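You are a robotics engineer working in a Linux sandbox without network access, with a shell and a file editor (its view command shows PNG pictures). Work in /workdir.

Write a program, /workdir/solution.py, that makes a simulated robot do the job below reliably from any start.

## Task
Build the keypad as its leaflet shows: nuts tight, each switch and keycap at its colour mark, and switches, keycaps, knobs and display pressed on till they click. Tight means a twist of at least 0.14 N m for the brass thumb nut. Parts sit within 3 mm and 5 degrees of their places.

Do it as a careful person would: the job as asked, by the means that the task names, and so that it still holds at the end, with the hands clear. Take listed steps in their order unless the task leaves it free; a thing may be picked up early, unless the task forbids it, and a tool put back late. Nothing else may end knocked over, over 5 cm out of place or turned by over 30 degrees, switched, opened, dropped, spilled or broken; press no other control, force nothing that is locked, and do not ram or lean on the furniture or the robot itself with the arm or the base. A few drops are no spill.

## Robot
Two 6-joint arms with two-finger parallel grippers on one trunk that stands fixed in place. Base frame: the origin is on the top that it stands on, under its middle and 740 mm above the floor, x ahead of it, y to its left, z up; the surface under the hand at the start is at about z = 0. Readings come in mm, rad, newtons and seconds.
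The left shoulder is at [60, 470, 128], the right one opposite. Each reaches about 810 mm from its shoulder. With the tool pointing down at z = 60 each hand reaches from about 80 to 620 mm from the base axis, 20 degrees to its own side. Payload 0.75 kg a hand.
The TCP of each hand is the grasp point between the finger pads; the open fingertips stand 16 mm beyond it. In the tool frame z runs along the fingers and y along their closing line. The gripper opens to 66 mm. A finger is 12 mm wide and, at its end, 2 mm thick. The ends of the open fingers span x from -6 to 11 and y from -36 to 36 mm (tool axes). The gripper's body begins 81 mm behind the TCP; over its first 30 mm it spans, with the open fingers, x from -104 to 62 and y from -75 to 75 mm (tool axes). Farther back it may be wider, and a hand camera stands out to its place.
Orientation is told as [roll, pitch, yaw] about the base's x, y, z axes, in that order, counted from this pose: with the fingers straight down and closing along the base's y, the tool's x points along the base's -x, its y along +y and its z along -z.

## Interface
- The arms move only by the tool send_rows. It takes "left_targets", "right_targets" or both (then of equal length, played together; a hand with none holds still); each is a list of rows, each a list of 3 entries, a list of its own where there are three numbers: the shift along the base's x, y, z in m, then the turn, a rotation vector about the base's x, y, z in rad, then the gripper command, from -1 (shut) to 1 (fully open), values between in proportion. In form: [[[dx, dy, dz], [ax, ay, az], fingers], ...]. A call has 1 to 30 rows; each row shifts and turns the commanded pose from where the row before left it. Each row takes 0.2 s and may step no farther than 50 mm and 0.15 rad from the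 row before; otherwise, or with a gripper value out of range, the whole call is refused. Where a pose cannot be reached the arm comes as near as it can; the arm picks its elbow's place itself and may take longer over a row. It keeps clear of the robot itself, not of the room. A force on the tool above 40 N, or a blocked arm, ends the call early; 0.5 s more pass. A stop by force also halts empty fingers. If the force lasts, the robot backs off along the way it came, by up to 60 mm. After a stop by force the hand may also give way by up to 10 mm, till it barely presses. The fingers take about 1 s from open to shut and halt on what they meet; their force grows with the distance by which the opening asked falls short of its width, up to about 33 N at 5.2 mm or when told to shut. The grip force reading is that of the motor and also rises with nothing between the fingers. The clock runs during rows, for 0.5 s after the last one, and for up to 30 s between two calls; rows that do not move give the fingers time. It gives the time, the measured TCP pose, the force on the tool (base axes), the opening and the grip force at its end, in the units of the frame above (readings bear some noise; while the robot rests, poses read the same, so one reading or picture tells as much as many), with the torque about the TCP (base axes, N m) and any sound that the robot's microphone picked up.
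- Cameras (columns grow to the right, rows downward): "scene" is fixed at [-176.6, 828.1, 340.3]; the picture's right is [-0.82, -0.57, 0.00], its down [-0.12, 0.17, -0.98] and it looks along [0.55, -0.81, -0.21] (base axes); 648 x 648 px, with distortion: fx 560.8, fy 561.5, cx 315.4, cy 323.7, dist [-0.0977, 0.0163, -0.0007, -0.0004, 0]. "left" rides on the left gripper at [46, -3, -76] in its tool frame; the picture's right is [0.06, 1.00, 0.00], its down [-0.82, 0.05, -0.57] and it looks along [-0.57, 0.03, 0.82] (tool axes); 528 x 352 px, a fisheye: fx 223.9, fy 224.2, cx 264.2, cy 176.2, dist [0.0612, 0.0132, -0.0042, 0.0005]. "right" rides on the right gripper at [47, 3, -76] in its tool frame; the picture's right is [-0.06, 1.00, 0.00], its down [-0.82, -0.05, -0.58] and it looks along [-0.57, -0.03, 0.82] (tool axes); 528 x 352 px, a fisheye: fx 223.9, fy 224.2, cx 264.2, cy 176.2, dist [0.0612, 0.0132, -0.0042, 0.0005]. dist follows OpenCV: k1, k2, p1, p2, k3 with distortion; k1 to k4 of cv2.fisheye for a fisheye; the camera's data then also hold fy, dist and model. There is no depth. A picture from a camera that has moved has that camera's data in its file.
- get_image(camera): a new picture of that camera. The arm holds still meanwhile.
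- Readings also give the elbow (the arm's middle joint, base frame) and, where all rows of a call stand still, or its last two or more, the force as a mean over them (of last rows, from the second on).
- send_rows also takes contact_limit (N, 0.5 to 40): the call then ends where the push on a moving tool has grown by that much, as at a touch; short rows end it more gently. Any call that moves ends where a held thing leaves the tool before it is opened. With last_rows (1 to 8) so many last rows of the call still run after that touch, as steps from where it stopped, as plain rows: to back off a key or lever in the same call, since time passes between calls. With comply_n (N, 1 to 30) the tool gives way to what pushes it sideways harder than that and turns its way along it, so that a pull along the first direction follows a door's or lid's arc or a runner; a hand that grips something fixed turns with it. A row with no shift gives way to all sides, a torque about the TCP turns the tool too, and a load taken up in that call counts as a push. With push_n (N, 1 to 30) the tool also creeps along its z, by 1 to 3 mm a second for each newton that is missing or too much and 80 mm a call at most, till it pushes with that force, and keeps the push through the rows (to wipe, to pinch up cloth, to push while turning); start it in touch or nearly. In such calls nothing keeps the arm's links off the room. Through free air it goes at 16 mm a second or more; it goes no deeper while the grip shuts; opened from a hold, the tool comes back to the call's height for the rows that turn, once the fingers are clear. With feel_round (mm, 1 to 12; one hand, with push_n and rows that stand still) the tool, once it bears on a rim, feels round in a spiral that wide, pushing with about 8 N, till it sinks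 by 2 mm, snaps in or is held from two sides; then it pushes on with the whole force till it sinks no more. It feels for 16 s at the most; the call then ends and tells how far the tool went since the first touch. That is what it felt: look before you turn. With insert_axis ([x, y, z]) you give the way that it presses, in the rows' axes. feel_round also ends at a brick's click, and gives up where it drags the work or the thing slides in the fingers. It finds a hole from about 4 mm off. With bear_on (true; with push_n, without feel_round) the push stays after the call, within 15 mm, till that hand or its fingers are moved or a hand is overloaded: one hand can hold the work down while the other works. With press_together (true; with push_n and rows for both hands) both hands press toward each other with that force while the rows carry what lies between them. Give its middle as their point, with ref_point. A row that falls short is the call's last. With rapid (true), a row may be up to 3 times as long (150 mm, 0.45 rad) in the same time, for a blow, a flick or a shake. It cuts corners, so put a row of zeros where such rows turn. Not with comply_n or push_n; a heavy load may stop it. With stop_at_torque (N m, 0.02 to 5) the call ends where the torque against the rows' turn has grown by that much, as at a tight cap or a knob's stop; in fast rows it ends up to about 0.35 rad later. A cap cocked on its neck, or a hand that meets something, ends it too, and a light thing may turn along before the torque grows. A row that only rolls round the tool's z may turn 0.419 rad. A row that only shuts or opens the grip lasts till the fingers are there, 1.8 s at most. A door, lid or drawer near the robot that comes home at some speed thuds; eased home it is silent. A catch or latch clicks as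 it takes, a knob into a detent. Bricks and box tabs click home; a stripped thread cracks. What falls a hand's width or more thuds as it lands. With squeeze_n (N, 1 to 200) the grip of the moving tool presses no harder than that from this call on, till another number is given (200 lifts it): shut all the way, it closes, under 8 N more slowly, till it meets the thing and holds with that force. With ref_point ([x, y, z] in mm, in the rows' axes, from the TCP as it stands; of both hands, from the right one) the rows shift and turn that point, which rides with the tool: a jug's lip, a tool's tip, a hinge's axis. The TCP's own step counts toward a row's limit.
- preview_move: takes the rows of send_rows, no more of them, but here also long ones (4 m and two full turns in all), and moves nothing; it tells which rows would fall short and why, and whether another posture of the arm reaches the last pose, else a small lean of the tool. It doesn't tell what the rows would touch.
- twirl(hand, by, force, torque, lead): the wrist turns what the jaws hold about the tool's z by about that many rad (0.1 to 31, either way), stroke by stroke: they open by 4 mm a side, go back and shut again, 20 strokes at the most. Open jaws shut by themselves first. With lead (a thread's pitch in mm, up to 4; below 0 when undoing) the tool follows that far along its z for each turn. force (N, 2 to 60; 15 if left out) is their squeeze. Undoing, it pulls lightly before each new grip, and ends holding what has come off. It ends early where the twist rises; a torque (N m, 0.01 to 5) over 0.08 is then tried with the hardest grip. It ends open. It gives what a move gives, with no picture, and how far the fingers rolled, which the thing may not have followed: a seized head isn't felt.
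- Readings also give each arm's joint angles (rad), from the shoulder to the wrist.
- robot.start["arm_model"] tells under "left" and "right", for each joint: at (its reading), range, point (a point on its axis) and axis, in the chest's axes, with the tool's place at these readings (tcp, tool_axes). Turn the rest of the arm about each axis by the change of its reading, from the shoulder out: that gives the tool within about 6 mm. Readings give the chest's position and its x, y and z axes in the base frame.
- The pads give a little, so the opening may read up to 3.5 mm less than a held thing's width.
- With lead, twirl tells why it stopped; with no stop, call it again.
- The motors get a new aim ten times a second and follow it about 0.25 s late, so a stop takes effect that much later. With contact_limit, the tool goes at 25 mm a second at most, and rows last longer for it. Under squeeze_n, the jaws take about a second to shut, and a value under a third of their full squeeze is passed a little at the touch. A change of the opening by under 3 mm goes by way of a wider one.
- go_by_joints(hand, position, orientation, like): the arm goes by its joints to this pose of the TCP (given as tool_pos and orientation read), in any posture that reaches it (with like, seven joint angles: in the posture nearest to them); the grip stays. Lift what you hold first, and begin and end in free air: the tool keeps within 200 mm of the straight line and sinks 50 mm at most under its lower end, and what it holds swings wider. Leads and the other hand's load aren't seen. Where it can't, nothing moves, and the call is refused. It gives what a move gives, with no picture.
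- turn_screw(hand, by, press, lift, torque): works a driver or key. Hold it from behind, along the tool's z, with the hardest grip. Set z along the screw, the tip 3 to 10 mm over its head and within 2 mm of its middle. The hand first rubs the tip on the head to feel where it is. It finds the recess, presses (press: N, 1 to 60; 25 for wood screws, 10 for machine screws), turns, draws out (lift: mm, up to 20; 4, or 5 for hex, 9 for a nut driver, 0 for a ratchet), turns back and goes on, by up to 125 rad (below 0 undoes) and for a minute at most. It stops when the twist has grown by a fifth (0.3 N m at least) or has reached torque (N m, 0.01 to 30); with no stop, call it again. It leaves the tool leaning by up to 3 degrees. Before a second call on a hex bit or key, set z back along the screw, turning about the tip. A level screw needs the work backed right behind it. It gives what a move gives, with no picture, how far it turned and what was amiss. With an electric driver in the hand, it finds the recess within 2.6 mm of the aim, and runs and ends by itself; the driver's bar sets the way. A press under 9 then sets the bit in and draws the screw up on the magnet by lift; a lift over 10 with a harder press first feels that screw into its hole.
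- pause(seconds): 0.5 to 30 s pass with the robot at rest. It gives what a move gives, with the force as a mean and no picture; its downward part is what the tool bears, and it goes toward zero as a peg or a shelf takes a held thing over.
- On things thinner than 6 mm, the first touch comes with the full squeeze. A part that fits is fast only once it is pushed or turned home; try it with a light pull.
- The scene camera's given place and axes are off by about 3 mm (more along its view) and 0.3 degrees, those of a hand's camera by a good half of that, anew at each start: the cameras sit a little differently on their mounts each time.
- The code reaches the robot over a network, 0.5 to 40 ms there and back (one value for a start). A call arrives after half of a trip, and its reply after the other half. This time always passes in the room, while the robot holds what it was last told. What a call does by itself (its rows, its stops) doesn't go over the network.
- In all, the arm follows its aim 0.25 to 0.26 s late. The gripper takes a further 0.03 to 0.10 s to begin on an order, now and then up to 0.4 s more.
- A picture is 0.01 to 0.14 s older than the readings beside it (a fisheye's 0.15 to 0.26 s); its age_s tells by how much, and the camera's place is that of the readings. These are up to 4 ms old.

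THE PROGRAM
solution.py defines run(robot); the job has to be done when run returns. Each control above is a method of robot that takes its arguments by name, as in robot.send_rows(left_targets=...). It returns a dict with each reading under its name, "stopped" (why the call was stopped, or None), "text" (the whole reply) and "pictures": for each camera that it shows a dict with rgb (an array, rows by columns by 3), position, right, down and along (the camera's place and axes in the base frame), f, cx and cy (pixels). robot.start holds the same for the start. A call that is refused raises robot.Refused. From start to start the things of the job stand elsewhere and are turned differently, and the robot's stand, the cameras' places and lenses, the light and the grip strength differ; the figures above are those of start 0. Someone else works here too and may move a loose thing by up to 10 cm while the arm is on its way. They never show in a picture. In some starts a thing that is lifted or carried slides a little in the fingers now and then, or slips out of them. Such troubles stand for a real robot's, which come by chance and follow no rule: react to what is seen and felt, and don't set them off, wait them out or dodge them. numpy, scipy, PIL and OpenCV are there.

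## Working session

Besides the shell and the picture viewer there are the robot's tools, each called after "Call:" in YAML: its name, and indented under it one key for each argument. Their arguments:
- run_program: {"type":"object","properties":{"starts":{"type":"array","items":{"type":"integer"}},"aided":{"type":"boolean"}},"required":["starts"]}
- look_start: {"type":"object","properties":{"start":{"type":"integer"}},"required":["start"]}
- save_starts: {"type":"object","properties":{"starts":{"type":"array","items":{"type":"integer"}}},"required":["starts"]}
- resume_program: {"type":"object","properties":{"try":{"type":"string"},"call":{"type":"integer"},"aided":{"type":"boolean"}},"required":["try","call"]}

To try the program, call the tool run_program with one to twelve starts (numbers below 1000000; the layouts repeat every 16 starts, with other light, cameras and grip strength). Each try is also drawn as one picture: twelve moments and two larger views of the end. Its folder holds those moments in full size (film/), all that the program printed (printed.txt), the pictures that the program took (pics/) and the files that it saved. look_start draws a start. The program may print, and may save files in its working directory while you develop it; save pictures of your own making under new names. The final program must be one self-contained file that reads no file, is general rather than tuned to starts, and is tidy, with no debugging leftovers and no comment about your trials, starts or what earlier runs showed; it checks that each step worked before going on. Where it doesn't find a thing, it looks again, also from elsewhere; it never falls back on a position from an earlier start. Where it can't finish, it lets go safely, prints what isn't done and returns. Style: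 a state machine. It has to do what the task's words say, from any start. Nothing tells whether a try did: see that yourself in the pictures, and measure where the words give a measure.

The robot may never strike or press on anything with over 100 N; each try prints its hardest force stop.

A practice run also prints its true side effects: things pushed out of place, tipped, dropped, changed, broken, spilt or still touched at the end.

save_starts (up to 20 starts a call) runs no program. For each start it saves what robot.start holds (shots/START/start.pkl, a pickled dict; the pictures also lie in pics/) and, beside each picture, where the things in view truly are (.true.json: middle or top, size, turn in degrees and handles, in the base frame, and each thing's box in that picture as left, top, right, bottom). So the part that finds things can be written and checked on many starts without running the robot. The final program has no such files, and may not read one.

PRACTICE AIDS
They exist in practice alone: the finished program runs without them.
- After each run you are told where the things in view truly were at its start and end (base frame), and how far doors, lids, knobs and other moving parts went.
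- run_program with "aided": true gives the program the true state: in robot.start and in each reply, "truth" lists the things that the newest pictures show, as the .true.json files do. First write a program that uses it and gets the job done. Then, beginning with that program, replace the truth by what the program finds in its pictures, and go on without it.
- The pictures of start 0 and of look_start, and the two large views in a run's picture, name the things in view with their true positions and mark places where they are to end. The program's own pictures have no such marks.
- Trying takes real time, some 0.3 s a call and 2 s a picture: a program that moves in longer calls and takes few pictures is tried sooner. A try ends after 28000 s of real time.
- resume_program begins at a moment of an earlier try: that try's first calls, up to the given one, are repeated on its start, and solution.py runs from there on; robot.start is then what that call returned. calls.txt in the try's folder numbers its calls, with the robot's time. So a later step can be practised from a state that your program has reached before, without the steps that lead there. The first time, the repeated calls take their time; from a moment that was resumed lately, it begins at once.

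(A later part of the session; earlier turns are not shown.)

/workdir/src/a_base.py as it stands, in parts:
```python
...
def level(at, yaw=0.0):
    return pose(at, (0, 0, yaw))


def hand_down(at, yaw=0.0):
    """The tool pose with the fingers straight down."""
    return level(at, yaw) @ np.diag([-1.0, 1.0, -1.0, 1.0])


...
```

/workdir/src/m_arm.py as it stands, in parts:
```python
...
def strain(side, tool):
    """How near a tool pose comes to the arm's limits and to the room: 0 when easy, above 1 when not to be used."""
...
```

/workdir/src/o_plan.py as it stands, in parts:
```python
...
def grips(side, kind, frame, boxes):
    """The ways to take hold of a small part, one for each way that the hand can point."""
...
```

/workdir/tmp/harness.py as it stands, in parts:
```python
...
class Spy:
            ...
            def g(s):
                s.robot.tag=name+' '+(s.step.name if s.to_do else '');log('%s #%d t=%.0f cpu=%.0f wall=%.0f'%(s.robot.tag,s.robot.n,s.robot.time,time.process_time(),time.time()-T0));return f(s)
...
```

```bash
cd /workdir; (timeout 500 python3 tmp/mock.py 1 > /tmp/m1.txt 2>&1; cp /tmp/mock_start1/log.txt /tmp/l1.txt) & python3 - <<'EOF'
exec(open('/workdir/tmp/dev.py').read())
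for at in ((99,-360,0),(122,-358,0),(148,-361,0),(175,-382,0),(206,-442,0)):
  for yaw in (0,20,45,70):
    t0=time.time();o=sorted(grips('right','switch',level(at,np.radians(yaw)),[]),key=first)
    print(at,yaw,len(o),'%.1fs'%(time.time()-t0),*['| %.2f %s g%.0f %s s%.2f'%(g.cost,'D' if g.direct else '',g.gap,np.degrees(Rotation.from_matrix((g.part@g.tool@hand_down((0,0,0)))[:3,:3]).as_euler('xyz')).round(),strain('right',g.part@g.tool)) for g in o[:3]])
EOF
wait; tail -5 /tmp/m1.txt; grep -c . /tmp/l1.txt; grep -A8 Traceback /tmp/l1.txt | head -40; grep "^DONE\|not done\|built\|^END" /tmp/l1.txt | tr '\n' ';'
```

```text
(99, -360, 0) 0 4 0.3s | 3.44  g35 [ 0. 30. 73.] s0.74 | 4.20  g35 [-0. 20. 73.] s1.47 | 5.47  g39 [ 0. 30. 56.] s1.61
(99, -360, 0) 20 3 0.3s | 4.04  g39 [ 0. 30. 76.] s0.90 | 4.97  g39 [ 0. 20. 76.] s1.70 | 5.69  g39 [ 0. 30. 54.] s1.72
(99, -360, 0) 45 4 0.3s | 4.14  g35 [ 0. 30. 62.] s1.10 | 4.53  g39 [ 0. 30. 79.] s1.14 | 5.24  g35 [-0. 20. 62.] s1.86
(99, -360, 0) 70 4 0.3s | 2.96  g31 [ 0. 30. 70.] s0.65 | 3.62  g31 [ 0. 20. 70.] s1.32 | 5.51  g35 [ 0. 30. 87.] s1.78
(122, -358, 0) 0 10 0.3s | 2.25  g39 [ 0. 20. 56.] s0.34 | 2.42  g35 [ 0. 30. 73.] s0.24 | 2.43  g39 [ 0. 30. 56.] s0.22
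(122, -358, 0) 20 9 0.3s | 2.35  g39 [-0. 20. 54.] s0.39 | 2.48  g39 [ 0. 30. 54.] s0.24 | 2.90  g39 [ 0. 30. 76.] s0.33
(122, -358, 0) 45 9 0.3s | 1.66  g35 [-0. 20. 62.] s0.19 | 2.03  g35 [ 0. 30. 62.] s0.29 | 2.41  g31 [ 0. 30. 45.] s0.38
(122, -358, 0) 70 11 0.3s | 1.96  g31 [ 0. 20. 70.] s0.49 | 1.98  g31 [ 0. 30. 70.] s0.29 | 2.19  g35 [-0. 20. 53.] s0.46
(148, -361, 0) 0 29 0.3s | 1.57  g35 [-0. 20. 73.] s0.15 | 1.57  g39 [ 0. 20. 56.] s0.00 | 1.65  g39 [-0. 20. 34.] s0.04
(148, -361, 0) 20 29 0.5s | 1.29  g35 [-0. 20. 37.] s0.01 | 1.57  g39 [-0. 20. 54.] s0.00 | 1.66  g39 [-0. 10. 54.] s0.13
(148, -361, 0) 45 32 0.3s | 0.97  g31 [-0. 20. 45.] s0.00 | 1.21  g31 [ 0. 10. 45.] s0.21 | 1.27  g35 [-0. 20. 62.] s0.00
(148, -361, 0) 70 28 0.3s | 1.13  g31 [ 0. 20. 70.] s0.08 | 1.27  g35 [-0. 20. 53.] s0.00 | 1.29  g35 [ 0. 10. 53.] s0.09
(175, -382, 0) 0 40 0.4s | 1.27  g35 [ 0. 20. 17.] s0.00 | 1.40  g39 [ 0. 10. 34.] s0.00 | 1.57  g39 [-0. 20. 34.] s0.00
(175, -382, 0) 20 40 0.4s | 0.97  g31 [-0. 20. 20.] s0.00 | 1.10  g35 [-0. 10. 37.] s0.00 | 1.27  g35 [-0. 20. 37.] s0.00
(175, -382, 0) 45 38 0.4s | 0.88  g31 [ 0. 10. 45.] s0.04 | 0.97  g31 [-0. 20. 45.] s0.00 | 1.25  g35 [ 0. 10. 28.] s0.08
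(175, -382, 0) 70 39 0.3s | 1.27  g35 [-0. 20. 53.] s0.00 | 1.40  g39 [ 0. 10. 36.] s0.00 | 1.46  g31 [ 0. 20. 70.] s0.25
(206, -442, 0) 0 48 0.3s | 0.81  g31 [ 0. 10.  0.] s0.01 | 0.97  g31 [ 0. 20.  0.] s0.00 | 1.10  g35 [ 0. 10. 17.] s0.00
(206, -442, 0) 20 48 0.3s | 0.80  g31 [ 0. 10. 20.] s0.00 | 0.97  g31 [-0. 20. 20.] s0.00 | 1.10  g35 [ 0. 10.  3.] s0.00
(206, -442, 0) 45 46 0.3s | 1.16  g31 [-0. 20. 45.] s0.09 | 1.27  g35 [-0. 20. 28.] s0.00 | 1.28  g35 [ 0. 10. 28.] s0.09
(206, -442, 0) 70 48 0.3s | 1.04  g31 [  0.  20. -20.] s0.03 | 1.16  g35 [ 0. 10. -3.] s0.03 | 1.27  g35 [ 0. 20. -3.] s0.00
trouble in press_part: the purple display did not go in
trouble in check_hold: the right arm was stopped on its way: the held thing left the tool
trouble in press_part: the grey knob did not go in
trouble in press_part: the grey knob did not go in
the keypad is built
625
DONE circuit board failures 3;DONE damper failures 0;DONE switch plate failures 3;DONE brass nut failures 4;DONE brass nut failures 0;DONE red switch failures 5;DONE red cap failures 2;DONE purple display failures 7;DONE grey knob failures 0;DONE grey knob failures 2;END 1595.2000000001603;
```

Call:
run_program:
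  starts: [65,81,77,78,75,72,66,94,110,70,69,67]
  aided: true

```text
start 65: the program ran to its end; ended at 526 s after 268 calls; force stops 0; side effects: none; picture: runs/031_start65/film.png
truly, at the start (base frame, mm): keypad case middle [347.0, -48.0, 20.0], turned -7.0 degrees; keypad circuit board middle [250.0, 273.0, 29.0], turned -90.0 degrees; damper frame middle [331.0, 273.0, 22.0], turned -90.0 degrees; switch plate middle [394.0, 273.0, 21.0], turned -90.0 degrees; brass thumb nut middle [432.0, -207.0, 15.0], turned 145.0 degrees; brass thumb nut middle [388.0, -248.0, 15.0], turned 25.0 degrees; red key switch middle [276.0, -328.0, 15.0], turned 142.0 degrees; brown key switch middle [237.0, -167.0, 15.0], turned 10.0 degrees; blue key switch middle [96.0, -301.0, 7.0], turned -165.0 degrees; white key switch middle [215.0, -279.0, 15.0], turned -101.0 degrees; green key switch middle [99.0, -360.0, 7.0], turned 45.0 degrees; yellow key switch middle [207.0, -200.0, 15.0], turned -48.0 degrees; red keycap middle [323.0, -228.0, 13.0], turned 2.0 degrees; brown keycap middle [309.0, -364.0, 13.0], turned -90.0 degrees; blue keycap middle [309.0, -267.0, 13.0], turned -90.0 degrees; white keycap middle [355.0, -489.0, 5.0], turned 80.0 degrees
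truly, at the end (base frame, mm): keypad case middle [347.0, -48.0, 20.0], turned -7.0 degrees; keypad circuit board middle [250.0, 273.0, 29.0], turned -90.0 degrees; damper frame middle [331.0, 273.0, 22.0], turned -90.0 degrees; switch plate middle [394.0, 273.0, 21.0], turned -90.0 degrees; brass thumb nut middle [432.0, -207.0, 15.0], turned 145.0 degrees; brass thumb nut middle [388.0, -248.0, 15.0], turned 25.0 degrees; red key switch middle [276.0, -328.0, 15.0], turned 142.0 degrees; brown key switch middle [237.0, -167.0, 15.0], turned 10.0 degrees; blue key switch middle [96.0, -301.0, 7.0], turned -165.0 degrees; white key switch middle [215.0, -279.0, 15.0], turned -101.0 degrees; green key switch middle [146.0, -259.0, 7.0], turned -119.0 degrees; yellow key switch middle [207.0, -200.0, 15.0], turned -48.0 degrees; red keycap middle [323.0, -228.0, 13.0], turned 2.0 degrees; brown keycap middle [309.0, -364.0, 13.0], turned -90.0 degrees; blue keycap middle [309.0, -267.0, 13.0], turned -90.0 degrees; white keycap middle [355.0, -489.0, 5.0], turned 80.0 degrees

start 81: the program ran to its end; ended at 254 s after 130 calls; force stops 0; side effects: none; picture: runs/031_start81/film.png
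truly, at the start (base frame, mm): keypad case middle [347.0, -48.0, 20.0], turned -7.0 degrees; keypad circuit board middle [250.0, 273.0, 29.0], turned -90.0 degrees; damper frame middle [331.0, 273.0, 22.0], turned -90.0 degrees; switch plate middle [394.0, 273.0, 21.0], turned -90.0 degrees; brass thumb nut middle [432.0, -208.0, 15.0], turned 145.0 degrees; brass thumb nut middle [388.0, -248.0, 15.0], turned 25.0 degrees; red key switch middle [276.0, -328.0, 15.0], turned 142.0 degrees; brown key switch middle [237.0, -167.0, 15.0], turned 10.0 degrees; blue key switch middle [96.0, -301.0, 7.0], turned -165.0 degrees; white key switch middle [215.0, -279.0, 15.0], turned -101.0 degrees; green key switch middle [99.0, -360.0, 7.0], turned 45.0 degrees; yellow key switch middle [207.0, -200.0, 15.0], turned -48.0 degrees; red keycap middle [323.0, -228.0, 13.0], turned 2.0 degrees; brown keycap middle [309.0, -364.0, 13.0], turned -90.0 degrees; blue keycap middle [309.0, -267.0, 13.0], turned -90.0 degrees; white keycap middle [355.0, -489.0, 5.0], turned 80.0 degrees
truly, at the end (base frame, mm): keypad case middle [347.0, -48.0, 20.0], turned -7.0 degrees; keypad circuit board middle [250.0, 273.0, 29.0], turned -90.0 degrees; damper frame middle [331.0, 273.0, 22.0], turned -90.0 degrees; switch plate middle [394.0, 273.0, 21.0], turned -90.0 degrees; brass thumb nut middle [432.0, -208.0, 15.0], turned 145.0 degrees; brass thumb nut middle [388.0, -248.0, 15.0], turned 25.0 degrees; red key switch middle [276.0, -328.0, 15.0], turned 142.0 degrees; brown key switch middle [237.0, -167.0, 15.0], turned 10.0 degrees; blue key switch middle [96.0, -301.0, 7.0], turned -165.0 degrees; white key switch middle [215.0, -279.0, 15.0], turned -101.0 degrees; green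 key switch middle [266.0, -235.0, 15.0], turned -4.0 degrees; yellow key switch middle [207.0, -200.0, 15.0], turned -48.0 degrees; red keycap middle [323.0, -228.0, 13.0], turned 2.0 degrees; brown keycap middle [309.0, -364.0, 13.0], turned -90.0 degrees; blue keycap middle [309.0, -267.0, 13.0], turned -90.0 degrees; white keycap middle [355.0, -489.0, 5.0], turned 80.0 degrees

start 77: the program ran to its end; ended at 301 s after 156 calls; force stops 0; side effects: none; picture: runs/031_start77/film.png
truly, at the start (base frame, mm): keypad case middle [204.0, -45.0, 19.0], turned -180.0 degrees; keypad circuit board middle [248.0, 290.0, 29.0], turned -90.0 degrees; damper frame middle [329.0, 290.0, 22.0], turned -90.0 degrees; switch plate middle [392.0, 290.0, 21.0], turned -90.0 degrees; brass thumb nut middle [356.0, -130.0, 15.0], turned 153.0 degrees; brass thumb nut middle [365.0, -217.0, 15.0], turned -90.0 degrees; red key switch middle [169.0, -303.0, 8.0], turned 102.0 degrees; brown key switch middle [261.0, -134.0, 15.0], turned 170.0 degrees; blue key switch middle [148.0, -361.0, 7.0], turned -178.0 degrees; white key switch middle [232.0, -248.0, 15.0], turned 27.0 degrees; green key switch middle [228.0, -371.0, 15.0], turned 144.0 degrees; yellow key switch middle [186.0, -179.0, 15.0], turned 111.0 degrees; red keycap middle [307.0, -201.0, 13.0], turned -90.0 degrees; brown keycap middle [283.0, -332.0, 13.0], turned 89.0 degrees; blue keycap middle [307.0, -250.0, 13.0], turned -90.0 degrees; white keycap middle [205.0, -470.0, 5.0], turned -64.0 degrees
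truly, at the end (base frame, mm): keypad case middle [204.0, -45.0, 19.0], turned -180.0 degrees; keypad circuit board middle [248.0, 290.0, 29.0], turned -90.0 degrees; damper frame middle [329.0, 290.0, 22.0], turned -90.0 degrees; switch plate middle [392.0, 290.0, 21.0], turned -90.0 degrees; brass thumb nut middle [356.0, -130.0, 15.0], turned 153.0 degrees; brass thumb nut middle [365.0, -217.0, 15.0], turned -90.0 degrees; red key switch middle [169.0, -303.0, 8.0], turned 102.0 degrees; brown key switch middle [261.0, -134.0, 15.0], turned 170.0 degrees; blue key switch middle [252.0, -201.0, 15.0], turned 90.0 degrees; white key switch middle [232.0, -248.0, 15.0], turned 27.0 degrees; green key switch middle [228.0, -371.0, 15.0], turned 144.0 degrees; yellow key switch middle [186.0, -179.0, 15.0], turned 111.0 degrees; red keycap middle [307.0, -201.0, 13.0], turned -90.0 degrees; brown keycap middle [283.0, -332.0, 13.0], turned 89.0 degrees; blue keycap middle [307.0, -250.0, 13.0], turned -90.0 degrees; white keycap middle [263.0, -286.0, 13.0], turned -90.0 degrees

start 78: the program ran to its end; ended at 520 s after 258 calls; force stops 0; side effects: none; picture: runs/031_start78/film.png
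truly, at the start (base frame, mm): keypad case middle [282.0, -21.0, 19.0], turned 172.0 degrees; keypad circuit board middle [151.0, 175.0, 9.0], turned -90.0 degrees; damper frame middle [329.0, 290.0, 22.0], turned -90.0 degrees; switch plate middle [392.0, 290.0, 21.0], turned -90.0 degrees; brass thumb nut middle [400.0, -176.0, 15.0], turned -178.0 degrees; brass thumb nut middle [365.0, -217.0, 15.0], turned -90.0 degrees; red key switch middle [256.0, -278.0, 15.0], turned 14.0 degrees; brown key switch middle [168.0, -155.0, 8.0], turned 125.0 degrees; blue key switch middle [268.0, -383.0, 15.0], turned -50.0 degrees; white key switch middle [223.0, -249.0, 15.0], turned 19.0 degrees; green key switch middle [122.0, -358.0, 7.0], turned 54.0 degrees; yellow key switch middle [177.0, -215.0, 7.0], turned 161.0 degrees; red keycap middle [327.0, -187.0, 13.0], turned -2.0 degrees; brown keycap middle [307.0, -347.0, 13.0], turned -90.0 degrees; blue keycap middle [307.0, -250.0, 13.0], turned -90.0 degrees; white keycap middle [333.0, -381.0, 13.0], turned -114.0 degrees
truly, at the end (base frame, mm): keypad case middle [282.0, -21.0, 19.0], turned 172.0 degrees; keypad circuit board middle [151.0, 175.0, 9.0], turned -90.0 degrees; damper frame middle [329.0, 290.0, 22.0], turned -90.0 degrees; switch plate middle [392.0, 290.0, 21.0], turned -90.0 degrees; brass thumb nut middle [400.0, -176.0, 15.0], turned -178.0 degrees; brass thumb nut middle [365.0, -217.0, 15.0], turned -90.0 degrees; red key switch middle [256.0, -278.0, 15.0], turned 14.0 degrees; brown key switch middle [168.0, -155.0, 8.0], turned 125.0 degrees; blue key switch middle [268.0, -383.0, 15.0], turned -50.0 degrees; white key switch middle [223.0, -249.0, 15.0], turned 19.0 degrees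; green key switch middle [128.0, -414.0, 7.0], turned 54.0 degrees; yellow key switch middle [177.0, -215.0, 7.0], turned 161.0 degrees; red keycap middle [327.0, -187.0, 13.0], turned -2.0 degrees; brown keycap middle [307.0, -347.0, 13.0], turned -90.0 degrees; blue keycap middle [307.0, -250.0, 13.0], turned -90.0 degrees; white keycap middle [333.0, -381.0, 13.0], turned -114.0 degrees

start 75: the program ran to its end; ended at 253 s after 129 calls; force stops 0; side effects: none; picture: runs/031_start75/film.png
truly, at the start (base frame, mm): keypad case middle [402.0, -40.0, 20.0], turned -150.0 degrees; keypad circuit board middle [266.0, 287.0, 29.0], turned -90.0 degrees; damper frame middle [347.0, 287.0, 22.0], turned -90.0 degrees; switch plate middle [410.0, 287.0, 21.0], turned -90.0 degrees; brass thumb nut middle [384.0, -168.0, 15.0], turned -90.0 degrees; brass thumb nut middle [377.0, -229.0, 15.0], turned 76.0 degrees; red key switch middle [273.0, -299.0, 15.0], turned -90.0 degrees; brown key switch middle [100.0, -51.0, 7.0], turned -128.0 degrees; blue key switch middle [175.0, -382.0, 7.0], turned -3.0 degrees; white key switch middle [166.0, -185.0, 7.0], turned -78.0 degrees; green key switch middle [36.0, -263.0, 7.0], turned -17.0 degrees; yellow key switch middle [39.0, -140.0, 7.0], turned 6.0 degrees; red keycap middle [327.0, -204.0, 13.0], turned -90.0 degrees; brown keycap middle [307.0, -347.0, 13.0], turned 43.0 degrees; blue keycap middle [327.0, -253.0, 13.0], turned -90.0 degrees; white keycap middle [327.0, -398.0, 13.0], turned -90.0 degrees
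truly, at the end (base frame, mm): keypad case middle [402.0, -40.0, 20.0], turned -150.0 degrees; keypad circuit board middle [266.0, 287.0, 29.0], turned -90.0 degrees; damper frame middle [347.0, 287.0, 22.0], turned -90.0 degrees; switch plate middle [410.0, 287.0, 21.0], turned -90.0 degrees; brass thumb nut middle [384.0, -168.0, 15.0], turned -90.0 degrees; brass thumb nut middle [377.0, -229.0, 15.0], turned 76.0 degrees; red key switch middle [273.0, -299.0, 15.0], turned -90.0 degrees; brown key switch middle [100.0, -51.0, 7.0], turned -128.0 degrees; blue key switch middle [274.0, -228.0, 15.0], turned -1.0 degrees; white key switch middle [166.0, -185.0, 7.0], turned -78.0 degrees; green key switch middle [36.0, -263.0, 7.0], turned -17.0 degrees; yellow key switch middle [39.0, -140.0, 7.0], turned 6.0 degrees; red keycap middle [327.0, -204.0, 13.0], turned -90.0 degrees; brown keycap middle [307.0, -347.0, 13.0], turned 43.0 degrees; blue keycap middle [327.0, -253.0, 13.0], turned -90.0 degrees; white keycap middle [327.0, -398.0, 13.0], turned -90.0 degrees

start 72: the program ran to its end; ended at 247 s after 125 calls; force stops 0; side effects: none; picture: runs/031_start72/film.png
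truly, at the start (base frame, mm): keypad case middle [411.0, 25.0, 20.0], turned 91.0 degrees; keypad circuit board middle [248.0, 290.0, 29.0], turned -90.0 degrees; damper frame middle [329.0, 290.0, 22.0], turned -90.0 degrees; switch plate middle [392.0, 290.0, 21.0], turned -90.0 degrees; brass thumb nut middle [412.0, -149.0, 15.0], turned -32.0 degrees; brass thumb nut middle [389.0, -231.0, 15.0], turned -108.0 degrees; red key switch middle [241.0, -309.0, 15.0], turned -72.0 degrees; brown key switch middle [157.0, -57.0, 7.0], turned -66.0 degrees; blue key switch middle [206.0, -442.0, 7.0], turned -85.0 degrees; white key switch middle [271.0, -253.0, 15.0], turned 30.0 degrees; green key switch middle [250.0, -389.0, 15.0], turned 136.0 degrees; yellow key switch middle [218.0, -160.0, 15.0], turned -57.0 degrees; red keycap middle [287.0, -189.0, 13.0], turned 65.0 degrees; brown keycap middle [307.0, -347.0, 13.0], turned -90.0 degrees; blue keycap middle [341.0, -247.0, 13.0], turned 102.0 degrees; white keycap middle [293.0, -419.0, 13.0], turned -55.0 degrees
truly, at the end (base frame, mm): keypad case middle [411.0, 25.0, 20.0], turned 91.0 degrees; keypad circuit board middle [248.0, 290.0, 29.0], turned -90.0 degrees; damper frame middle [329.0, 290.0, 22.0], turned -90.0 degrees; switch plate middle [392.0, 290.0, 21.0], turned -90.0 degrees; brass thumb nut middle [412.0, -149.0, 15.0], turned -32.0 degrees; brass thumb nut middle [389.0, -231.0, 15.0], turned -108.0 degrees; red key switch middle [241.0, -309.0, 15.0], turned -72.0 degrees; brown key switch middle [157.0, -57.0, 7.0], turned -66.0 degrees; blue key switch middle [347.0, -192.0, 15.0], turned -90.0 degrees; white key switch middle [271.0, -253.0, 15.0], turned 30.0 degrees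; green key switch middle [250.0, -389.0, 15.0], turned 136.0 degrees; yellow key switch middle [218.0, -160.0, 15.0], turned -57.0 degrees; red keycap middle [287.0, -189.0, 13.0], turned 65.0 degrees; brown keycap middle [307.0, -347.0, 13.0], turned -90.0 degrees; blue keycap middle [341.0, -247.0, 13.0], turned 102.0 degrees; white keycap middle [293.0, -419.0, 13.0], turned -55.0 degrees

start 66: the program ran to its end; ended at 302 s after 155 calls; force stops 0; side effects: none; picture: runs/031_start66/film.png
truly, at the start (base frame, mm): keypad case middle [275.0, 1.0, 20.0], turned -88.0 degrees; keypad circuit board middle [256.0, 281.0, 29.0], turned -88.0 degrees; damper frame middle [337.0, 284.0, 22.0], turned -88.0 degrees; switch plate middle [401.0, 286.0, 21.0], turned -88.0 degrees; brass thumb nut middle [405.0, -168.0, 15.0], turned 97.0 degrees; brass thumb nut middle [391.0, -222.0, 15.0], turned -88.0 degrees; red key switch middle [229.0, -314.0, 15.0], turned 103.0 degrees; brown key switch middle [176.0, -125.0, 7.0], turned 34.0 degrees; blue key switch middle [41.0, -315.0, 7.0], turned -144.0 degrees; white key switch middle [87.0, -187.0, 7.0], turned -8.0 degrees; green key switch middle [284.0, -352.0, 15.0], turned -88.0 degrees; yellow key switch middle [198.0, -198.0, 7.0], turned 116.0 degrees; red keycap middle [320.0, -170.0, 13.0], turned -101.0 degrees; brown keycap middle [338.0, -354.0, 13.0], turned -88.0 degrees; blue keycap middle [301.0, -269.0, 13.0], turned -39.0 degrees; white keycap middle [215.0, -483.0, 5.0], turned -72.0 degrees
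truly, at the end (base frame, mm): keypad case middle [275.0, 1.0, 20.0], turned -88.0 degrees; keypad circuit board middle [256.0, 281.0, 29.0], turned -88.0 degrees; damper frame middle [337.0, 284.0, 22.0], turned -88.0 degrees; switch plate middle [401.0, 286.0, 21.0], turned -88.0 degrees; brass thumb nut middle [405.0, -168.0, 15.0], turned 97.0 degrees; brass thumb nut middle [391.0, -222.0, 15.0], turned -88.0 degrees; red key switch middle [229.0, -314.0, 15.0], turned 103.0 degrees; brown key switch middle [176.0, -125.0, 7.0], turned 34.0 degrees; blue key switch middle [289.0, -214.0, 15.0], turned 90.0 degrees; white key switch middle [87.0, -187.0, 7.0], turned -8.0 degrees; green key switch middle [284.0, -352.0, 15.0], turned -88.0 degrees; yellow key switch middle [198.0, -198.0, 7.0], turned 116.0 degrees; red keycap middle [320.0, -170.0, 13.0], turned -101.0 degrees; brown keycap middle [338.0, -354.0, 13.0], turned -88.0 degrees; blue keycap middle [301.0, -269.0, 13.0], turned -39.0 degrees; white keycap middle [338.0, -226.0, 13.0], turned -90.0 degrees

start 94: the program ran to its end; ended at 322 s after 155 calls; force stops 0; side effects: none; picture: runs/031_start94/film.png
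truly, at the start (base frame, mm): keypad case middle [282.0, -21.0, 19.0], turned 172.0 degrees; keypad circuit board middle [151.0, 175.0, 9.0], turned -90.0 degrees; damper frame middle [329.0, 290.0, 22.0], turned -90.0 degrees; switch plate middle [392.0, 290.0, 21.0], turned -90.0 degrees; brass thumb nut middle [400.0, -176.0, 15.0], turned -178.0 degrees; brass thumb nut middle [365.0, -217.0, 15.0], turned -90.0 degrees; red key switch middle [256.0, -278.0, 15.0], turned 14.0 degrees; brown key switch middle [168.0, -155.0, 8.0], turned 125.0 degrees; blue key switch middle [268.0, -383.0, 15.0], turned -50.0 degrees; white key switch middle [223.0, -249.0, 15.0], turned 19.0 degrees; green key switch middle [122.0, -358.0, 7.0], turned 54.0 degrees; yellow key switch middle [177.0, -215.0, 7.0], turned 161.0 degrees; red keycap middle [327.0, -187.0, 13.0], turned -2.0 degrees; brown keycap middle [307.0, -347.0, 13.0], turned -90.0 degrees; blue keycap middle [307.0, -250.0, 13.0], turned -90.0 degrees; white keycap middle [333.0, -381.0, 13.0], turned -114.0 degrees
truly, at the end (base frame, mm): keypad case middle [323.0, -1.0, 20.0], turned 157.0 degrees; keypad circuit board middle [324.0, 0.0, 29.0], turned 157.0 degrees; damper frame middle [329.0, 290.0, 22.0], turned -90.0 degrees; switch plate middle [392.0, 290.0, 21.0], turned -90.0 degrees; brass thumb nut middle [400.0, -176.0, 15.0], turned -178.0 degrees; brass thumb nut middle [365.0, -217.0, 15.0], turned -90.0 degrees; red key switch middle [256.0, -278.0, 15.0], turned 14.0 degrees; brown key switch middle [168.0, -155.0, 8.0], turned 125.0 degrees; blue key switch middle [268.0, -383.0, 15.0], turned -50.0 degrees; white key switch middle [223.0, -249.0, 15.0], turned 19.0 degrees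; green key switch middle [122.0, -358.0, 7.0], turned 54.0 degrees; yellow key switch middle [177.0, -215.0, 7.0], turned 161.0 degrees; red keycap middle [327.0, -187.0, 13.0], turned -2.0 degrees; brown keycap middle [307.0, -347.0, 13.0], turned -90.0 degrees; blue keycap middle [307.0, -250.0, 13.0], turned -90.0 degrees; white keycap middle [333.0, -381.0, 13.0], turned -114.0 degrees

start 110: the program ran to its end; ended at 336 s after 160 calls; force stops 0; side effects: none; picture: runs/031_start110/film.png
truly, at the start (base frame, mm): keypad case middle [282.0, -21.0, 19.0], turned 172.0 degrees; keypad circuit board middle [151.0, 175.0, 9.0], turned -90.0 degrees; damper frame middle [329.0, 290.0, 22.0], turned -90.0 degrees; switch plate middle [392.0, 290.0, 21.0], turned -90.0 degrees; brass thumb nut middle [400.0, -176.0, 15.0], turned -178.0 degrees; brass thumb nut middle [365.0, -217.0, 15.0], turned -90.0 degrees; red key switch middle [256.0, -278.0, 15.0], turned 14.0 degrees; brown key switch middle [168.0, -155.0, 8.0], turned 125.0 degrees; blue key switch middle [268.0, -383.0, 15.0], turned -50.0 degrees; white key switch middle [223.0, -249.0, 15.0], turned 19.0 degrees; green key switch middle [122.0, -358.0, 7.0], turned 54.0 degrees; yellow key switch middle [177.0, -215.0, 7.0], turned 161.0 degrees; red keycap middle [327.0, -187.0, 13.0], turned -2.0 degrees; brown keycap middle [307.0, -347.0, 13.0], turned -90.0 degrees; blue keycap middle [307.0, -250.0, 13.0], turned -90.0 degrees; white keycap middle [333.0, -381.0, 13.0], turned -114.0 degrees
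truly, at the end (base frame, mm): keypad case middle [324.0, -2.0, 20.0], turned 157.0 degrees; keypad circuit board middle [324.0, 1.0, 29.0], turned 157.0 degrees; damper frame middle [329.0, 290.0, 22.0], turned -90.0 degrees; switch plate middle [392.0, 290.0, 21.0], turned -90.0 degrees; brass thumb nut middle [464.0, -159.0, 15.0], turned -170.0 degrees; brass thumb nut middle [365.0, -217.0, 15.0], turned -90.0 degrees; red key switch middle [256.0, -278.0, 15.0], turned 14.0 degrees; brown key switch middle [168.0, -155.0, 8.0], turned 125.0 degrees; blue key switch middle [268.0, -383.0, 15.0], turned -50.0 degrees; white key switch middle [223.0, -249.0, 15.0], turned 19.0 degrees; green key switch middle [122.0, -358.0, 7.0], turned 54.0 degrees; yellow key switch middle [177.0, -215.0, 7.0], turned 161.0 degrees; red keycap middle [327.0, -187.0, 13.0], turned -2.0 degrees; brown keycap middle [307.0, -347.0, 13.0], turned -90.0 degrees; blue keycap middle [307.0, -250.0, 13.0], turned -90.0 degrees; white keycap middle [333.0, -381.0, 13.0], turned -114.0 degrees

start 70: the program ran to its end; ended at 361 s after 181 calls; force stops 0; side effects: none; picture: runs/031_start70/film.png
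truly, at the start (base frame, mm): keypad case middle [363.0, 10.0, 20.0], turned 3.0 degrees; keypad circuit board middle [457.0, 195.0, 17.0], turned -90.0 degrees; damper frame middle [329.0, 290.0, 22.0], turned -90.0 degrees; switch plate middle [392.0, 290.0, 21.0], turned -90.0 degrees; brass thumb nut middle [440.0, -109.0, 15.0], turned 88.0 degrees; brass thumb nut middle [366.0, -204.0, 15.0], turned -142.0 degrees; red key switch middle [242.0, -296.0, 15.0], turned -124.0 degrees; brown key switch middle [281.0, -137.0, 15.0], turned -156.0 degrees; blue key switch middle [236.0, -447.0, 7.0], turned 67.0 degrees; white key switch middle [278.0, -254.0, 15.0], turned -30.0 degrees; green key switch middle [253.0, -343.0, 15.0], turned -90.0 degrees; yellow key switch middle [253.0, -202.0, 15.0], turned -90.0 degrees; red keycap middle [307.0, -201.0, 13.0], turned -90.0 degrees; brown keycap middle [307.0, -347.0, 13.0], turned -90.0 degrees; blue keycap middle [339.0, -275.0, 13.0], turned 108.0 degrees; white keycap middle [307.0, -395.0, 13.0], turned -90.0 degrees
truly, at the end (base frame, mm): keypad case middle [309.0, 3.0, 20.0], turned -29.0 degrees; keypad circuit board middle [308.0, 1.0, 29.0], turned -29.0 degrees; damper frame middle [329.0, 290.0, 22.0], turned -90.0 degrees; switch plate middle [392.0, 290.0, 21.0], turned -90.0 degrees; brass thumb nut middle [440.0, -109.0, 15.0], turned 88.0 degrees; brass thumb nut middle [366.0, -204.0, 15.0], turned -142.0 degrees; red key switch middle [242.0, -296.0, 15.0], turned -124.0 degrees; brown key switch middle [281.0, -137.0, 15.0], turned -156.0 degrees; blue key switch middle [236.0, -447.0, 7.0], turned 67.0 degrees; white key switch middle [278.0, -254.0, 15.0], turned -30.0 degrees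; green key switch middle [253.0, -343.0, 15.0], turned -90.0 degrees; yellow key switch middle [253.0, -202.0, 15.0], turned -90.0 degrees; red keycap middle [307.0, -201.0, 13.0], turned -90.0 degrees; brown keycap middle [307.0, -347.0, 13.0], turned -90.0 degrees; blue keycap middle [339.0, -275.0, 13.0], turned 108.0 degrees; white keycap middle [307.0, -395.0, 13.0], turned -90.0 degrees

start 69: the program ran to its end; ended at 320 s after 158 calls; force stops 0; side effects: none; picture: runs/031_start69/film.png
truly, at the start (base frame, mm): keypad case middle [231.0, -15.0, 20.0], turned 152.0 degrees; keypad circuit board middle [198.0, 290.0, 29.0], turned -90.0 degrees; damper frame middle [279.0, 290.0, 22.0], turned -90.0 degrees; switch plate middle [342.0, 290.0, 21.0], turned -90.0 degrees; brass thumb nut middle [360.0, -168.0, 15.0], turned -109.0 degrees; brass thumb nut middle [411.0, -218.0, 15.0], turned -177.0 degrees; red key switch middle [203.0, -296.0, 15.0], turned -90.0 degrees; brown key switch middle [203.0, -155.0, 15.0], turned -90.0 degrees; blue key switch middle [221.0, -399.0, 15.0], turned 47.0 degrees; white key switch middle [180.0, -265.0, 15.0], turned 8.0 degrees; green key switch middle [195.0, -350.0, 15.0], turned 177.0 degrees; yellow key switch middle [238.0, -185.0, 15.0], turned -106.0 degrees; red keycap middle [298.0, -181.0, 13.0], turned 71.0 degrees; brown keycap middle [257.0, -347.0, 13.0], turned -90.0 degrees; blue keycap middle [257.0, -250.0, 13.0], turned -90.0 degrees; white keycap middle [285.0, -430.0, 9.0], turned -57.0 degrees
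truly, at the end (base frame, mm): keypad case middle [286.0, -14.0, 20.0], turned 135.0 degrees; keypad circuit board middle [287.0, -13.0, 29.0], turned 135.0 degrees; damper frame middle [279.0, 290.0, 22.0], turned -90.0 degrees; switch plate middle [342.0, 290.0, 21.0], turned -90.0 degrees; brass thumb nut middle [360.0, -168.0, 15.0], turned -109.0 degrees; brass thumb nut middle [411.0, -218.0, 15.0], turned -177.0 degrees; red key switch middle [203.0, -296.0, 15.0], turned -90.0 degrees; brown key switch middle [203.0, -155.0, 15.0], turned -90.0 degrees; blue key switch middle [221.0, -399.0, 15.0], turned 47.0 degrees; white key switch middle [180.0, -265.0, 15.0], turned 8.0 degrees; green key switch middle [195.0, -350.0, 15.0], turned 177.0 degrees; yellow key switch middle [238.0, -185.0, 15.0], turned -106.0 degrees; red keycap middle [298.0, -181.0, 13.0], turned 71.0 degrees; brown keycap middle [257.0, -347.0, 13.0], turned -90.0 degrees; blue keycap middle [257.0, -250.0, 13.0], turned -90.0 degrees; white keycap middle [285.0, -430.0, 9.0], turned -57.0 degrees

start 67: the program ran to its end; ended at 217 s after 113 calls; force stops 0; side effects: none; picture: runs/031_start67/film.png
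truly, at the start (base frame, mm): keypad case middle [427.0, 59.0, 20.0], turned -77.0 degrees; keypad circuit board middle [248.0, 290.0, 29.0], turned -90.0 degrees; damper frame middle [329.0, 290.0, 22.0], turned -90.0 degrees; switch plate middle [392.0, 290.0, 21.0], turned -90.0 degrees; brass thumb nut middle [388.0, -111.0, 15.0], turned 173.0 degrees; brass thumb nut middle [431.0, -200.0, 15.0], turned 64.0 degrees; red key switch middle [267.0, -272.0, 15.0], turned -69.0 degrees; brown key switch middle [234.0, -145.0, 15.0], turned -156.0 degrees; blue key switch middle [253.0, -390.0, 15.0], turned -90.0 degrees; white key switch middle [220.0, -242.0, 15.0], turned -159.0 degrees; green key switch middle [186.0, -335.0, 15.0], turned 176.0 degrees; yellow key switch middle [245.0, -190.0, 15.0], turned 17.0 degrees; red keycap middle [307.0, -201.0, 13.0], turned -90.0 degrees; brown keycap middle [331.0, -355.0, 13.0], turned -91.0 degrees; blue keycap middle [307.0, -250.0, 13.0], turned -90.0 degrees; white keycap middle [288.0, -424.0, 11.0], turned 165.0 degrees
truly, at the end (base frame, mm): keypad case middle [427.0, 59.0, 20.0], turned -77.0 degrees; keypad circuit board middle [248.0, 290.0, 29.0], turned -90.0 degrees; damper frame middle [329.0, 290.0, 22.0], turned -90.0 degrees; switch plate middle [392.0, 290.0, 21.0], turned -90.0 degrees; brass thumb nut middle [388.0, -111.0, 15.0], turned 173.0 degrees; brass thumb nut middle [431.0, -200.0, 15.0], turned 64.0 degrees; red key switch middle [267.0, -272.0, 15.0], turned -69.0 degrees; brown key switch middle [234.0, -145.0, 15.0], turned -156.0 degrees; blue key switch middle [253.0, -390.0, 15.0], turned -90.0 degrees; white key switch middle [220.0, -242.0, 15.0], turned -159.0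 degrees; green key switch middle [186.0, -335.0, 15.0], turned 176.0 degrees; yellow key switch middle [245.0, -190.0, 15.0], turned 17.0 degrees; red keycap middle [307.0, -201.0, 13.0], turned -90.0 degrees; brown keycap middle [331.0, -355.0, 13.0], turned -91.0 degrees; blue keycap middle [305.0, -250.0, 13.0], turned -95.0 degrees; white keycap middle [288.0, -424.0, 11.0], turned 165.0 degrees
```

```bash
cd /workdir; cat runs/031_start67/log.txt | grep -v "land\|preview"; for s in 65 78; do echo == $s; sed -n '/^find_part/,$p' runs/031_start$s/log.txt | grep -v "every row is in reach\|awkward" | cut -c1-210 | head -70; done
```

```text
0 [ 0.4 -2.3 -1.5 -0.3  0.3  0. ]
0 [-0.9 -1.3 -1.3 -0.3  0.3  0. ]
up no rest [-0.9 -1.4 -1.5 -0.3  0.3  0. ]
grip [-1.3 -1.1 -2.3 -0.4  0.5  0.1]
small steps [-0.3 -0.4 -2.  -0.4  0.4  0.1]
travel [-0.5 -2.2 -1.4 -0.4  0.5 -0.5]
    press lightly 0.0 1.8/-1 4.5/-0 6.8/1 8.5/-0 11.4/-0 14.7/0 16.6/0 18.7/3 18.8/12 18.8/15
press [ 0.  -1.1 -1.1 -0.4  0.4 -0.2]
    press lightly 0.0 1.9/0 4.9/-1 7.9/-0 10.9/-2 12.5/0 16.2/-1 18.4/-1 20.3/3 20.4/11 20.4/14 20.4/18
press [-0.1 -0.7 -1.6 -0.4  0.4 -0.1]
    press lightly 0.0 2.4/-2 5.3/-2 7.4/-0 9.6/-1 11.8/-1 14.6/0 17.4/-0 19.4/3 19.5/11 19.5/12 19.5/17
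press [-0.3 -0.9 -1.  -0.4  0.3 -0.1]
taken [-0.2 -0.9 -2.1 -0.5  0.4  0.1]
== 65
find_part green switch #95 t=185 cpu=52 wall=299
  #96 preview_move  | right hand would fall short: row 16, 17 (row 16: the arm would meet the robot's body; short by 15.0 mm and 0.0 rad; no clear posture reaches the last pose from here; it does with the tool 
  #101 preview_move  | right hand would fall short: row 16 (row 16: the arm would meet the robot's body; short by 27.0 mm and 0.0 rad; another posture of the arm reaches the last pose)
  #102 preview_move  | right hand would fall short: row 16 (row 16: the arm would meet the robot's body; short by 32.0 mm and 0.0 rad; no clear posture reaches the last pose from here; it does with the tool tur
  inspect ('switch', 'green') [ 105. -354.    7.] [100, 106] {'capgre': 0.69, 'swigre': 0.96} [ 105.  -354.    -0.2] [-0.5  1.7 46.3]
pick_part green switch #106 t=207 cpu=59 wall=347
  #107 preview_move  | right hand would fall short: row 15, 16, 17, 18 (row 15: the arm would meet the robot's body; short by 9.0 mm and 0.0 rad; another posture of the arm reaches the last pose)
  #108 preview_move  | right hand would fall short: row 15, 16, 17, 18 (row 15: the arm would meet the robot's body; short by 14.0 mm and 0.0 rad; another posture of the arm reaches the last pose)
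  grip cost 3.20 direct False gap 39.0 [ 106.9 -342.5   20.6] [ 0.  30.  80.6]
  pre #111 [ 105.2 -354.     0. ] [ 0.  0. 46.] 1.05
    land 0 [0.  0.3 1.6 0.2 0.  0. ]
  pre #113 [ 104.7 -353.7    0. ] [ 0.   0.  46.2] 1.01
    land 0 [-0.1 -0.7 -0.1  0.1 -0.  -0.1]
  shut 14.3 off [ 0.51 -0.48 -0.3  -0.   -0.   -0.01]
  #118 send_rows  | stopped in row 3 (right hand): the held thing left the tool; the commanded pose is now the measured one
set_part_down green switch #118 t=229 cpu=60 wall=372
TROUBLE the green switch is no longer in the hand 
trouble in set_part_down: the green switch is no longer in the hand
recover green switch #119 t=237 cpu=62 wall=381
lose_part green switch #121 t=239 cpu=62 wall=385
the green switch slipped out of the fingers
find_part green switch #129 t=257 cpu=67 wall=412
TROUBLE the green switch had to be searched for anew 
trouble in find_part: the green switch had to be searched for anew
recover green switch #161 t=309 cpu=84 wall=502
find_part green switch #163 t=328 cpu=84 wall=515
TROUBLE the green switch had to be searched for anew 
trouble in find_part: the green switch had to be searched for anew
recover green switch #195 t=375 cpu=98 wall=586
find_part green switch #197 t=391 cpu=98 wall=600
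TROUBLE the green switch had to be searched for anew 
trouble in find_part: the green switch had to be searched for anew
recover green switch #229 t=438 cpu=114 wall=679
find_part green switch #231 t=456 cpu=114 wall=691
TROUBLE the green switch had to be searched for anew 
trouble in find_part: the green switch had to be searched for anew
recover green switch #263 t=503 cpu=131 wall=770
finish  #265 t=522 cpu=131 wall=783
the keypad is built
END t=526
== 78
find_part green switch #95 t=197 cpu=64 wall=394
  inspect ('switch', 'green') [ 117. -359.    8.] [98, 102] {'swibro': 0.29, 'capbro': 0.22} 
TROUBLE the green switch is not where it had been 
trouble in find_part: the green switch is not where it had been
recover green switch #111 t=236 cpu=73 wall=446
find_part green switch #113 t=241 cpu=73 wall=450
TROUBLE the green switch had to be searched for anew 
trouble in find_part: the green switch had to be searched for anew
recover green switch #146 t=291 cpu=88 wall=523
find_part green switch #148 t=308 cpu=88 wall=538
  inspect ('switch', 'green') [ 173. -214.    7.] [151, 153] {'swiyel': 0.88, 'capyel': 0.75} 
find_part green switch #153 t=318 cpu=95 wall=558
TROUBLE the green switch had to be searched for anew 
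trouble in find_part: the green switch had to be searched for anew
recover green switch #185 t=371 cpu=109 wall=637
find_part green switch #187 t=388 cpu=109 wall=648
TROUBLE the green switch had to be searched for anew 
trouble in find_part: the green switch had to be searched for anew
recover green switch #219 t=434 cpu=125 wall=723
find_part green switch #221 t=452 cpu=125 wall=734
TROUBLE the green switch had to be searched for anew 
trouble in find_part: the green switch had to be searched for anew
recover green switch #253 t=499 cpu=140 wall=817
finish  #255 t=516 cpu=140 wall=833
the keypad is built
END t=520
```

```bash
cd /workdir; for s in 94 110 70 69; do echo == $s; sed -n '/^find_board/,$p' runs/031_start$s/log.txt | grep -v "every row is in reach\|awkward\|  land" | cut -c1-170 | head -40; done
```

```text
== 94
find_board circuit board #127 t=270 cpu=70 wall=479
  case #129 [325.3   5.3   8.9] [  0.   -0.2 157.5] by [-1.3  0.1  0.1] 0.91 0.90 [225  46] [243  46] newest 0.91
  board #131 [150.8 179.1  -1. ] [ -2.2  -0.  -89.6] [0.93 0.66] [201  59] [211  85]
pick_board circuit board #131 t=280 cpu=70 wall=488
    felt after 6.2 lost 1.3 push 4.4
  shut 3.8 [-0.3  0.3 -2.5]
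lay_board circuit board #138 t=291 cpu=70 wall=497
  held #140 [ 0.1 -0.1  0.7] [-0.3 -0.7 -0.1] [0.83 0.32] [58  7] [65 17] to seat [ 1.5 -0.  31. ] [-1.  -1.2 -0.4]
  held #143 [0.1 0.  0.1] [-0.  -0.1  0. ] [0.8  0.45] [57 10] [66 17] to seat [ 0.  -0.3 18.5] [-0.1 -0.2 -0. ]
  case #143 [325.3   5.4   8.9] [  0.1  -0.2 157.5] by [-0.  -0.1 -0. ] 0.86 0.88 [232  46] [264  47] newest 0.81
  holes [[-0.0, 0.1, 6.4], [-0.0, 0.2, 7.0]]
  held #146 [0.3 0.3 1.7] [-0.2  0.3  0.2] [0.84 0.45] [57 10] [63 17] to seat [-0.1  0.6  5.4] [0.  0.4 0.1]
  holes sunk [[0.3, 0.4, -6.0], [0.3, 0.8, -7.0]]
check_board circuit board #149 t=310 cpu=71 wall=520
  case under it [ 0.   0.3 -0.1] [0.88 0.87] [218  41] [243  42]
  laid #151 [-0.4  0.9  0.2] [-0.6 -0.   0.2] [0.88 0.71] [190  64] [212  85]
DONE circuit board failures 0
finish  #151 t=312 cpu=71 wall=524
the keypad is built
END t=322
== 110
find_board circuit board #127 t=274 cpu=75 wall=501
  case #129 [325.1   5.3   8.1] [  0.   -0.5 157.9] by [-2.   1.   0.3] 0.86 0.86 [214  44] [243  46] newest 0.87
  board #131 [150.3 179.7  -1.3] [ -1.7   0.  -89.5] [0.93 0.86] [201  77] [211  85]
pick_board circuit board #131 t=284 cpu=76 wall=509
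    felt after 8.1 lost 1.9 push 14.1
  shut 4.0 [ 0.  -0.1 -1.9]
lay_board circuit board #139 t=295 cpu=76 wall=519
  held #141 [ 0.1 -0.5  0.2] [-0.4 -0.8  0. ] [0.83 0.38] [65  9] [73 19] to seat [ 2.3  0.5 31.9] [-1.1 -1.3 -0.2]
  held #146 [ 0.  -0.2  0.7] [-0.1  0.2 -0.1] [0.78 0.54] [60 13] [72 19] to seat [ 0.2  0.5 19.6] [ 0.   0.6 -0.3]
  case #146 [325.1   5.4   8.1] [  0.   -0.4 157.9] by [ 0. -0.  0.] 0.78 0.85 [212  44] [266  47] newest 0.79
  holes [[-0.1, 1.0, 8.4], [-0.1, 0.2, 7.0]]
  held #148 [-0.1  0.   0. ] [-0.  0. -0.] [0.78 0.54] [61 13] [73 19] to seat [ 0.4  0.4 17.3] [0.1 0.2 0.1]
  case #148 [325.1   5.4   8.2] [  0.   -0.4 157.9] by [ 0.  -0.   0.1] 0.78 0.87 [211  45] [265  47] newest 0.78
  holes [[0.4, 0.0, 5.4], [0.4, 0.2, 5.1]]
  held #151 [0.2 0.5 0.9] [0.4 0.5 0. ] [0.87 0.52] [67 14] [72 22] to seat [ 1.1 -0.3  1.3] [0.4 0.5 0. ]
  holes sunk [[0.5, -0.6, -10.2], [0.5, -0.5, -11.3]]
check_board circuit board #154 t=324 cpu=76 wall=556
  case under it [-0.  -0.  -0.2] [0.9  0.89] [224  42] [243  42]
  laid #156 [ 0.9  0.3 -0.3] [-0.5 -0.1 -0. ] [0.93 0.82] [201  74] [211  85]
DONE circuit board failures 0
finish  #156 t=326 cpu=77 wall=559
the keypad is built
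END t=336
== 70
find_board circuit board #146 t=292 cpu=65 wall=467
  locate circuit board 2 [456.2 199.    8.6] [  1.8  -0.1 -89.1] [0.95 0.67]
  locate circuit board 2 [455.9 199.4   7.1] [ -0.5  -0.2 -89. ] [0.96 0.72]
  case #153 [310.1   6.6   9.9] [ -0.    0.2 -28.2] by [ 0.4  0.3 -0.3] 0.98 0.79 [243  42] [243  48] newest 0.98
  board #155 [456.1 198.8   8.2] [ -0.4  -0.2 -89.1] [0.95 0.88] [211  79] [216  85]
pick_board circuit board #155 t=316 cpu=67 wall=494
    felt after 8.6 lost 1.4 push 5.2
  shut 4.0 [ 0.1  1.5 -0.3]
lay_board circuit board #163 t=328 cpu=67 wall=504
  held #165 [-0.7  1.1 -1.2] [ 0.2 -0.6  0.1] [0.74 0.4 ] [55 10] [69 20] to seat [-4.2 -0.7 31.6] [0.7 0.  0.1]
  held #170 [0.2 0.3 1.2] [0.  0.2 0. ] [0.88 0.52] [65 14] [69 22] to seat [ 0.2 -1.  18. ] [ 0.   0.2 -0.1]
  case #170 [310.2   6.6   9.9] [ -0.    0.2 -28.2] by [0. 0. 0.] 0.98 0.77 [265  41] [265  48] newest 0.81
  holes [[-0.0, -0.5, 6.1], [-0.1, -0.8, 5.6]]
  held #173 [-0.   0.1  0.5] [ 0.  -0.   0.2] [0.83 0.52] [60 14] [67 22] to seat [-0.4 -0.1  1.7] [0.1 0.3 0. ]
  holes sunk [[-0.6, 0.2, -10.1], [-0.6, 0.4, -10.7]]
check_board circuit board #176 t=353 cpu=68 wall=531
  case under it [0.  0.1 0.5] [0.98 0.78] [243  38] [243  44]
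  laid #178 [-0.1 -0.7  1.2] [-0.1  0.1 -0. ] [0.92 0.74] [200  67] [212  86]
DONE circuit board failures 2
finish  #178 t=354 cpu=68 wall=534
the keypad is built
END t=361
== 69
find_board circuit board #125 t=260 cpu=65 wall=471
  locate circuit board 2 [194.8 286.8  19.5] [ -0.2   0.4 -90.8] [0.95 0.78]
  locate circuit board 2 [194.7 286.8  19.3] [ -0.4   0.4 -90.8] [0.95 0.79]
  case #134 [278.9 -17.3   4.5] [ -0.   -0.5 134.2] by [ 0.2 -0.3 -0.1] 0.97 0.79 [234  42] [237  48] newest 0.98
  board #137 [195.6 286.8  19.9] [ -0.    0.3 -90.7] [0.94 0.82] [208  75] [216  86]
pick_board circuit board #137 t=286 cpu=67 wall=496
  shut 3.8 [-0.6  0.1  0.4]
lay_board circuit board #141 t=294 cpu=67 wall=501
  held #144 [-0.1 -0.3 -0.5] [ 0.  -0.2  0.1] [0.79 0.59] [52 17] [61 24] to seat [ 4.9  0.4 29.2] [-0.4 -0.8  0.2]
  held #146 [0.2 0.2 0.3] [-0.1 -0.2  0.1] [0.8  0.66] [52 19] [60 24] to seat [ 0.5  0.5 17.3] [-0.1 -0.2 -0. ]
  case #146 [278.9 -17.3   4.4] [  0.   -0.5 134.2] by [-0. -0. -0.] 0.97 0.83 [256  44] [258  48] newest 0.81
  holes [[0.6, 0.2, 4.9], [0.6, 0.3, 5.3]]
  held #150 [ 0.2 -0.1  0.5] [-0.6 -0.3 -0.2] [0.83 0.67] [54 20] [60 25] to seat [0.1 0.1 2.6] [-0.6 -0.3 -0.2]
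  holes sunk [[0.1, -0.1, -9.7], [0.1, -0.5, -9.0]]
check_board circuit board #153 t=312 cpu=68 wall=526
  case under it [-0.3  0.3  0.2] [0.98 0.78] [236  38] [236  44]
  laid #155 [0.4 0.3 1. ] [-0.2 -0.1 -0. ] [0.92 0.81] [204  74] [216  86]
DONE circuit board failures 2
finish  #155 t=314 cpu=68 wall=530
the keypad is built
END t=320
```

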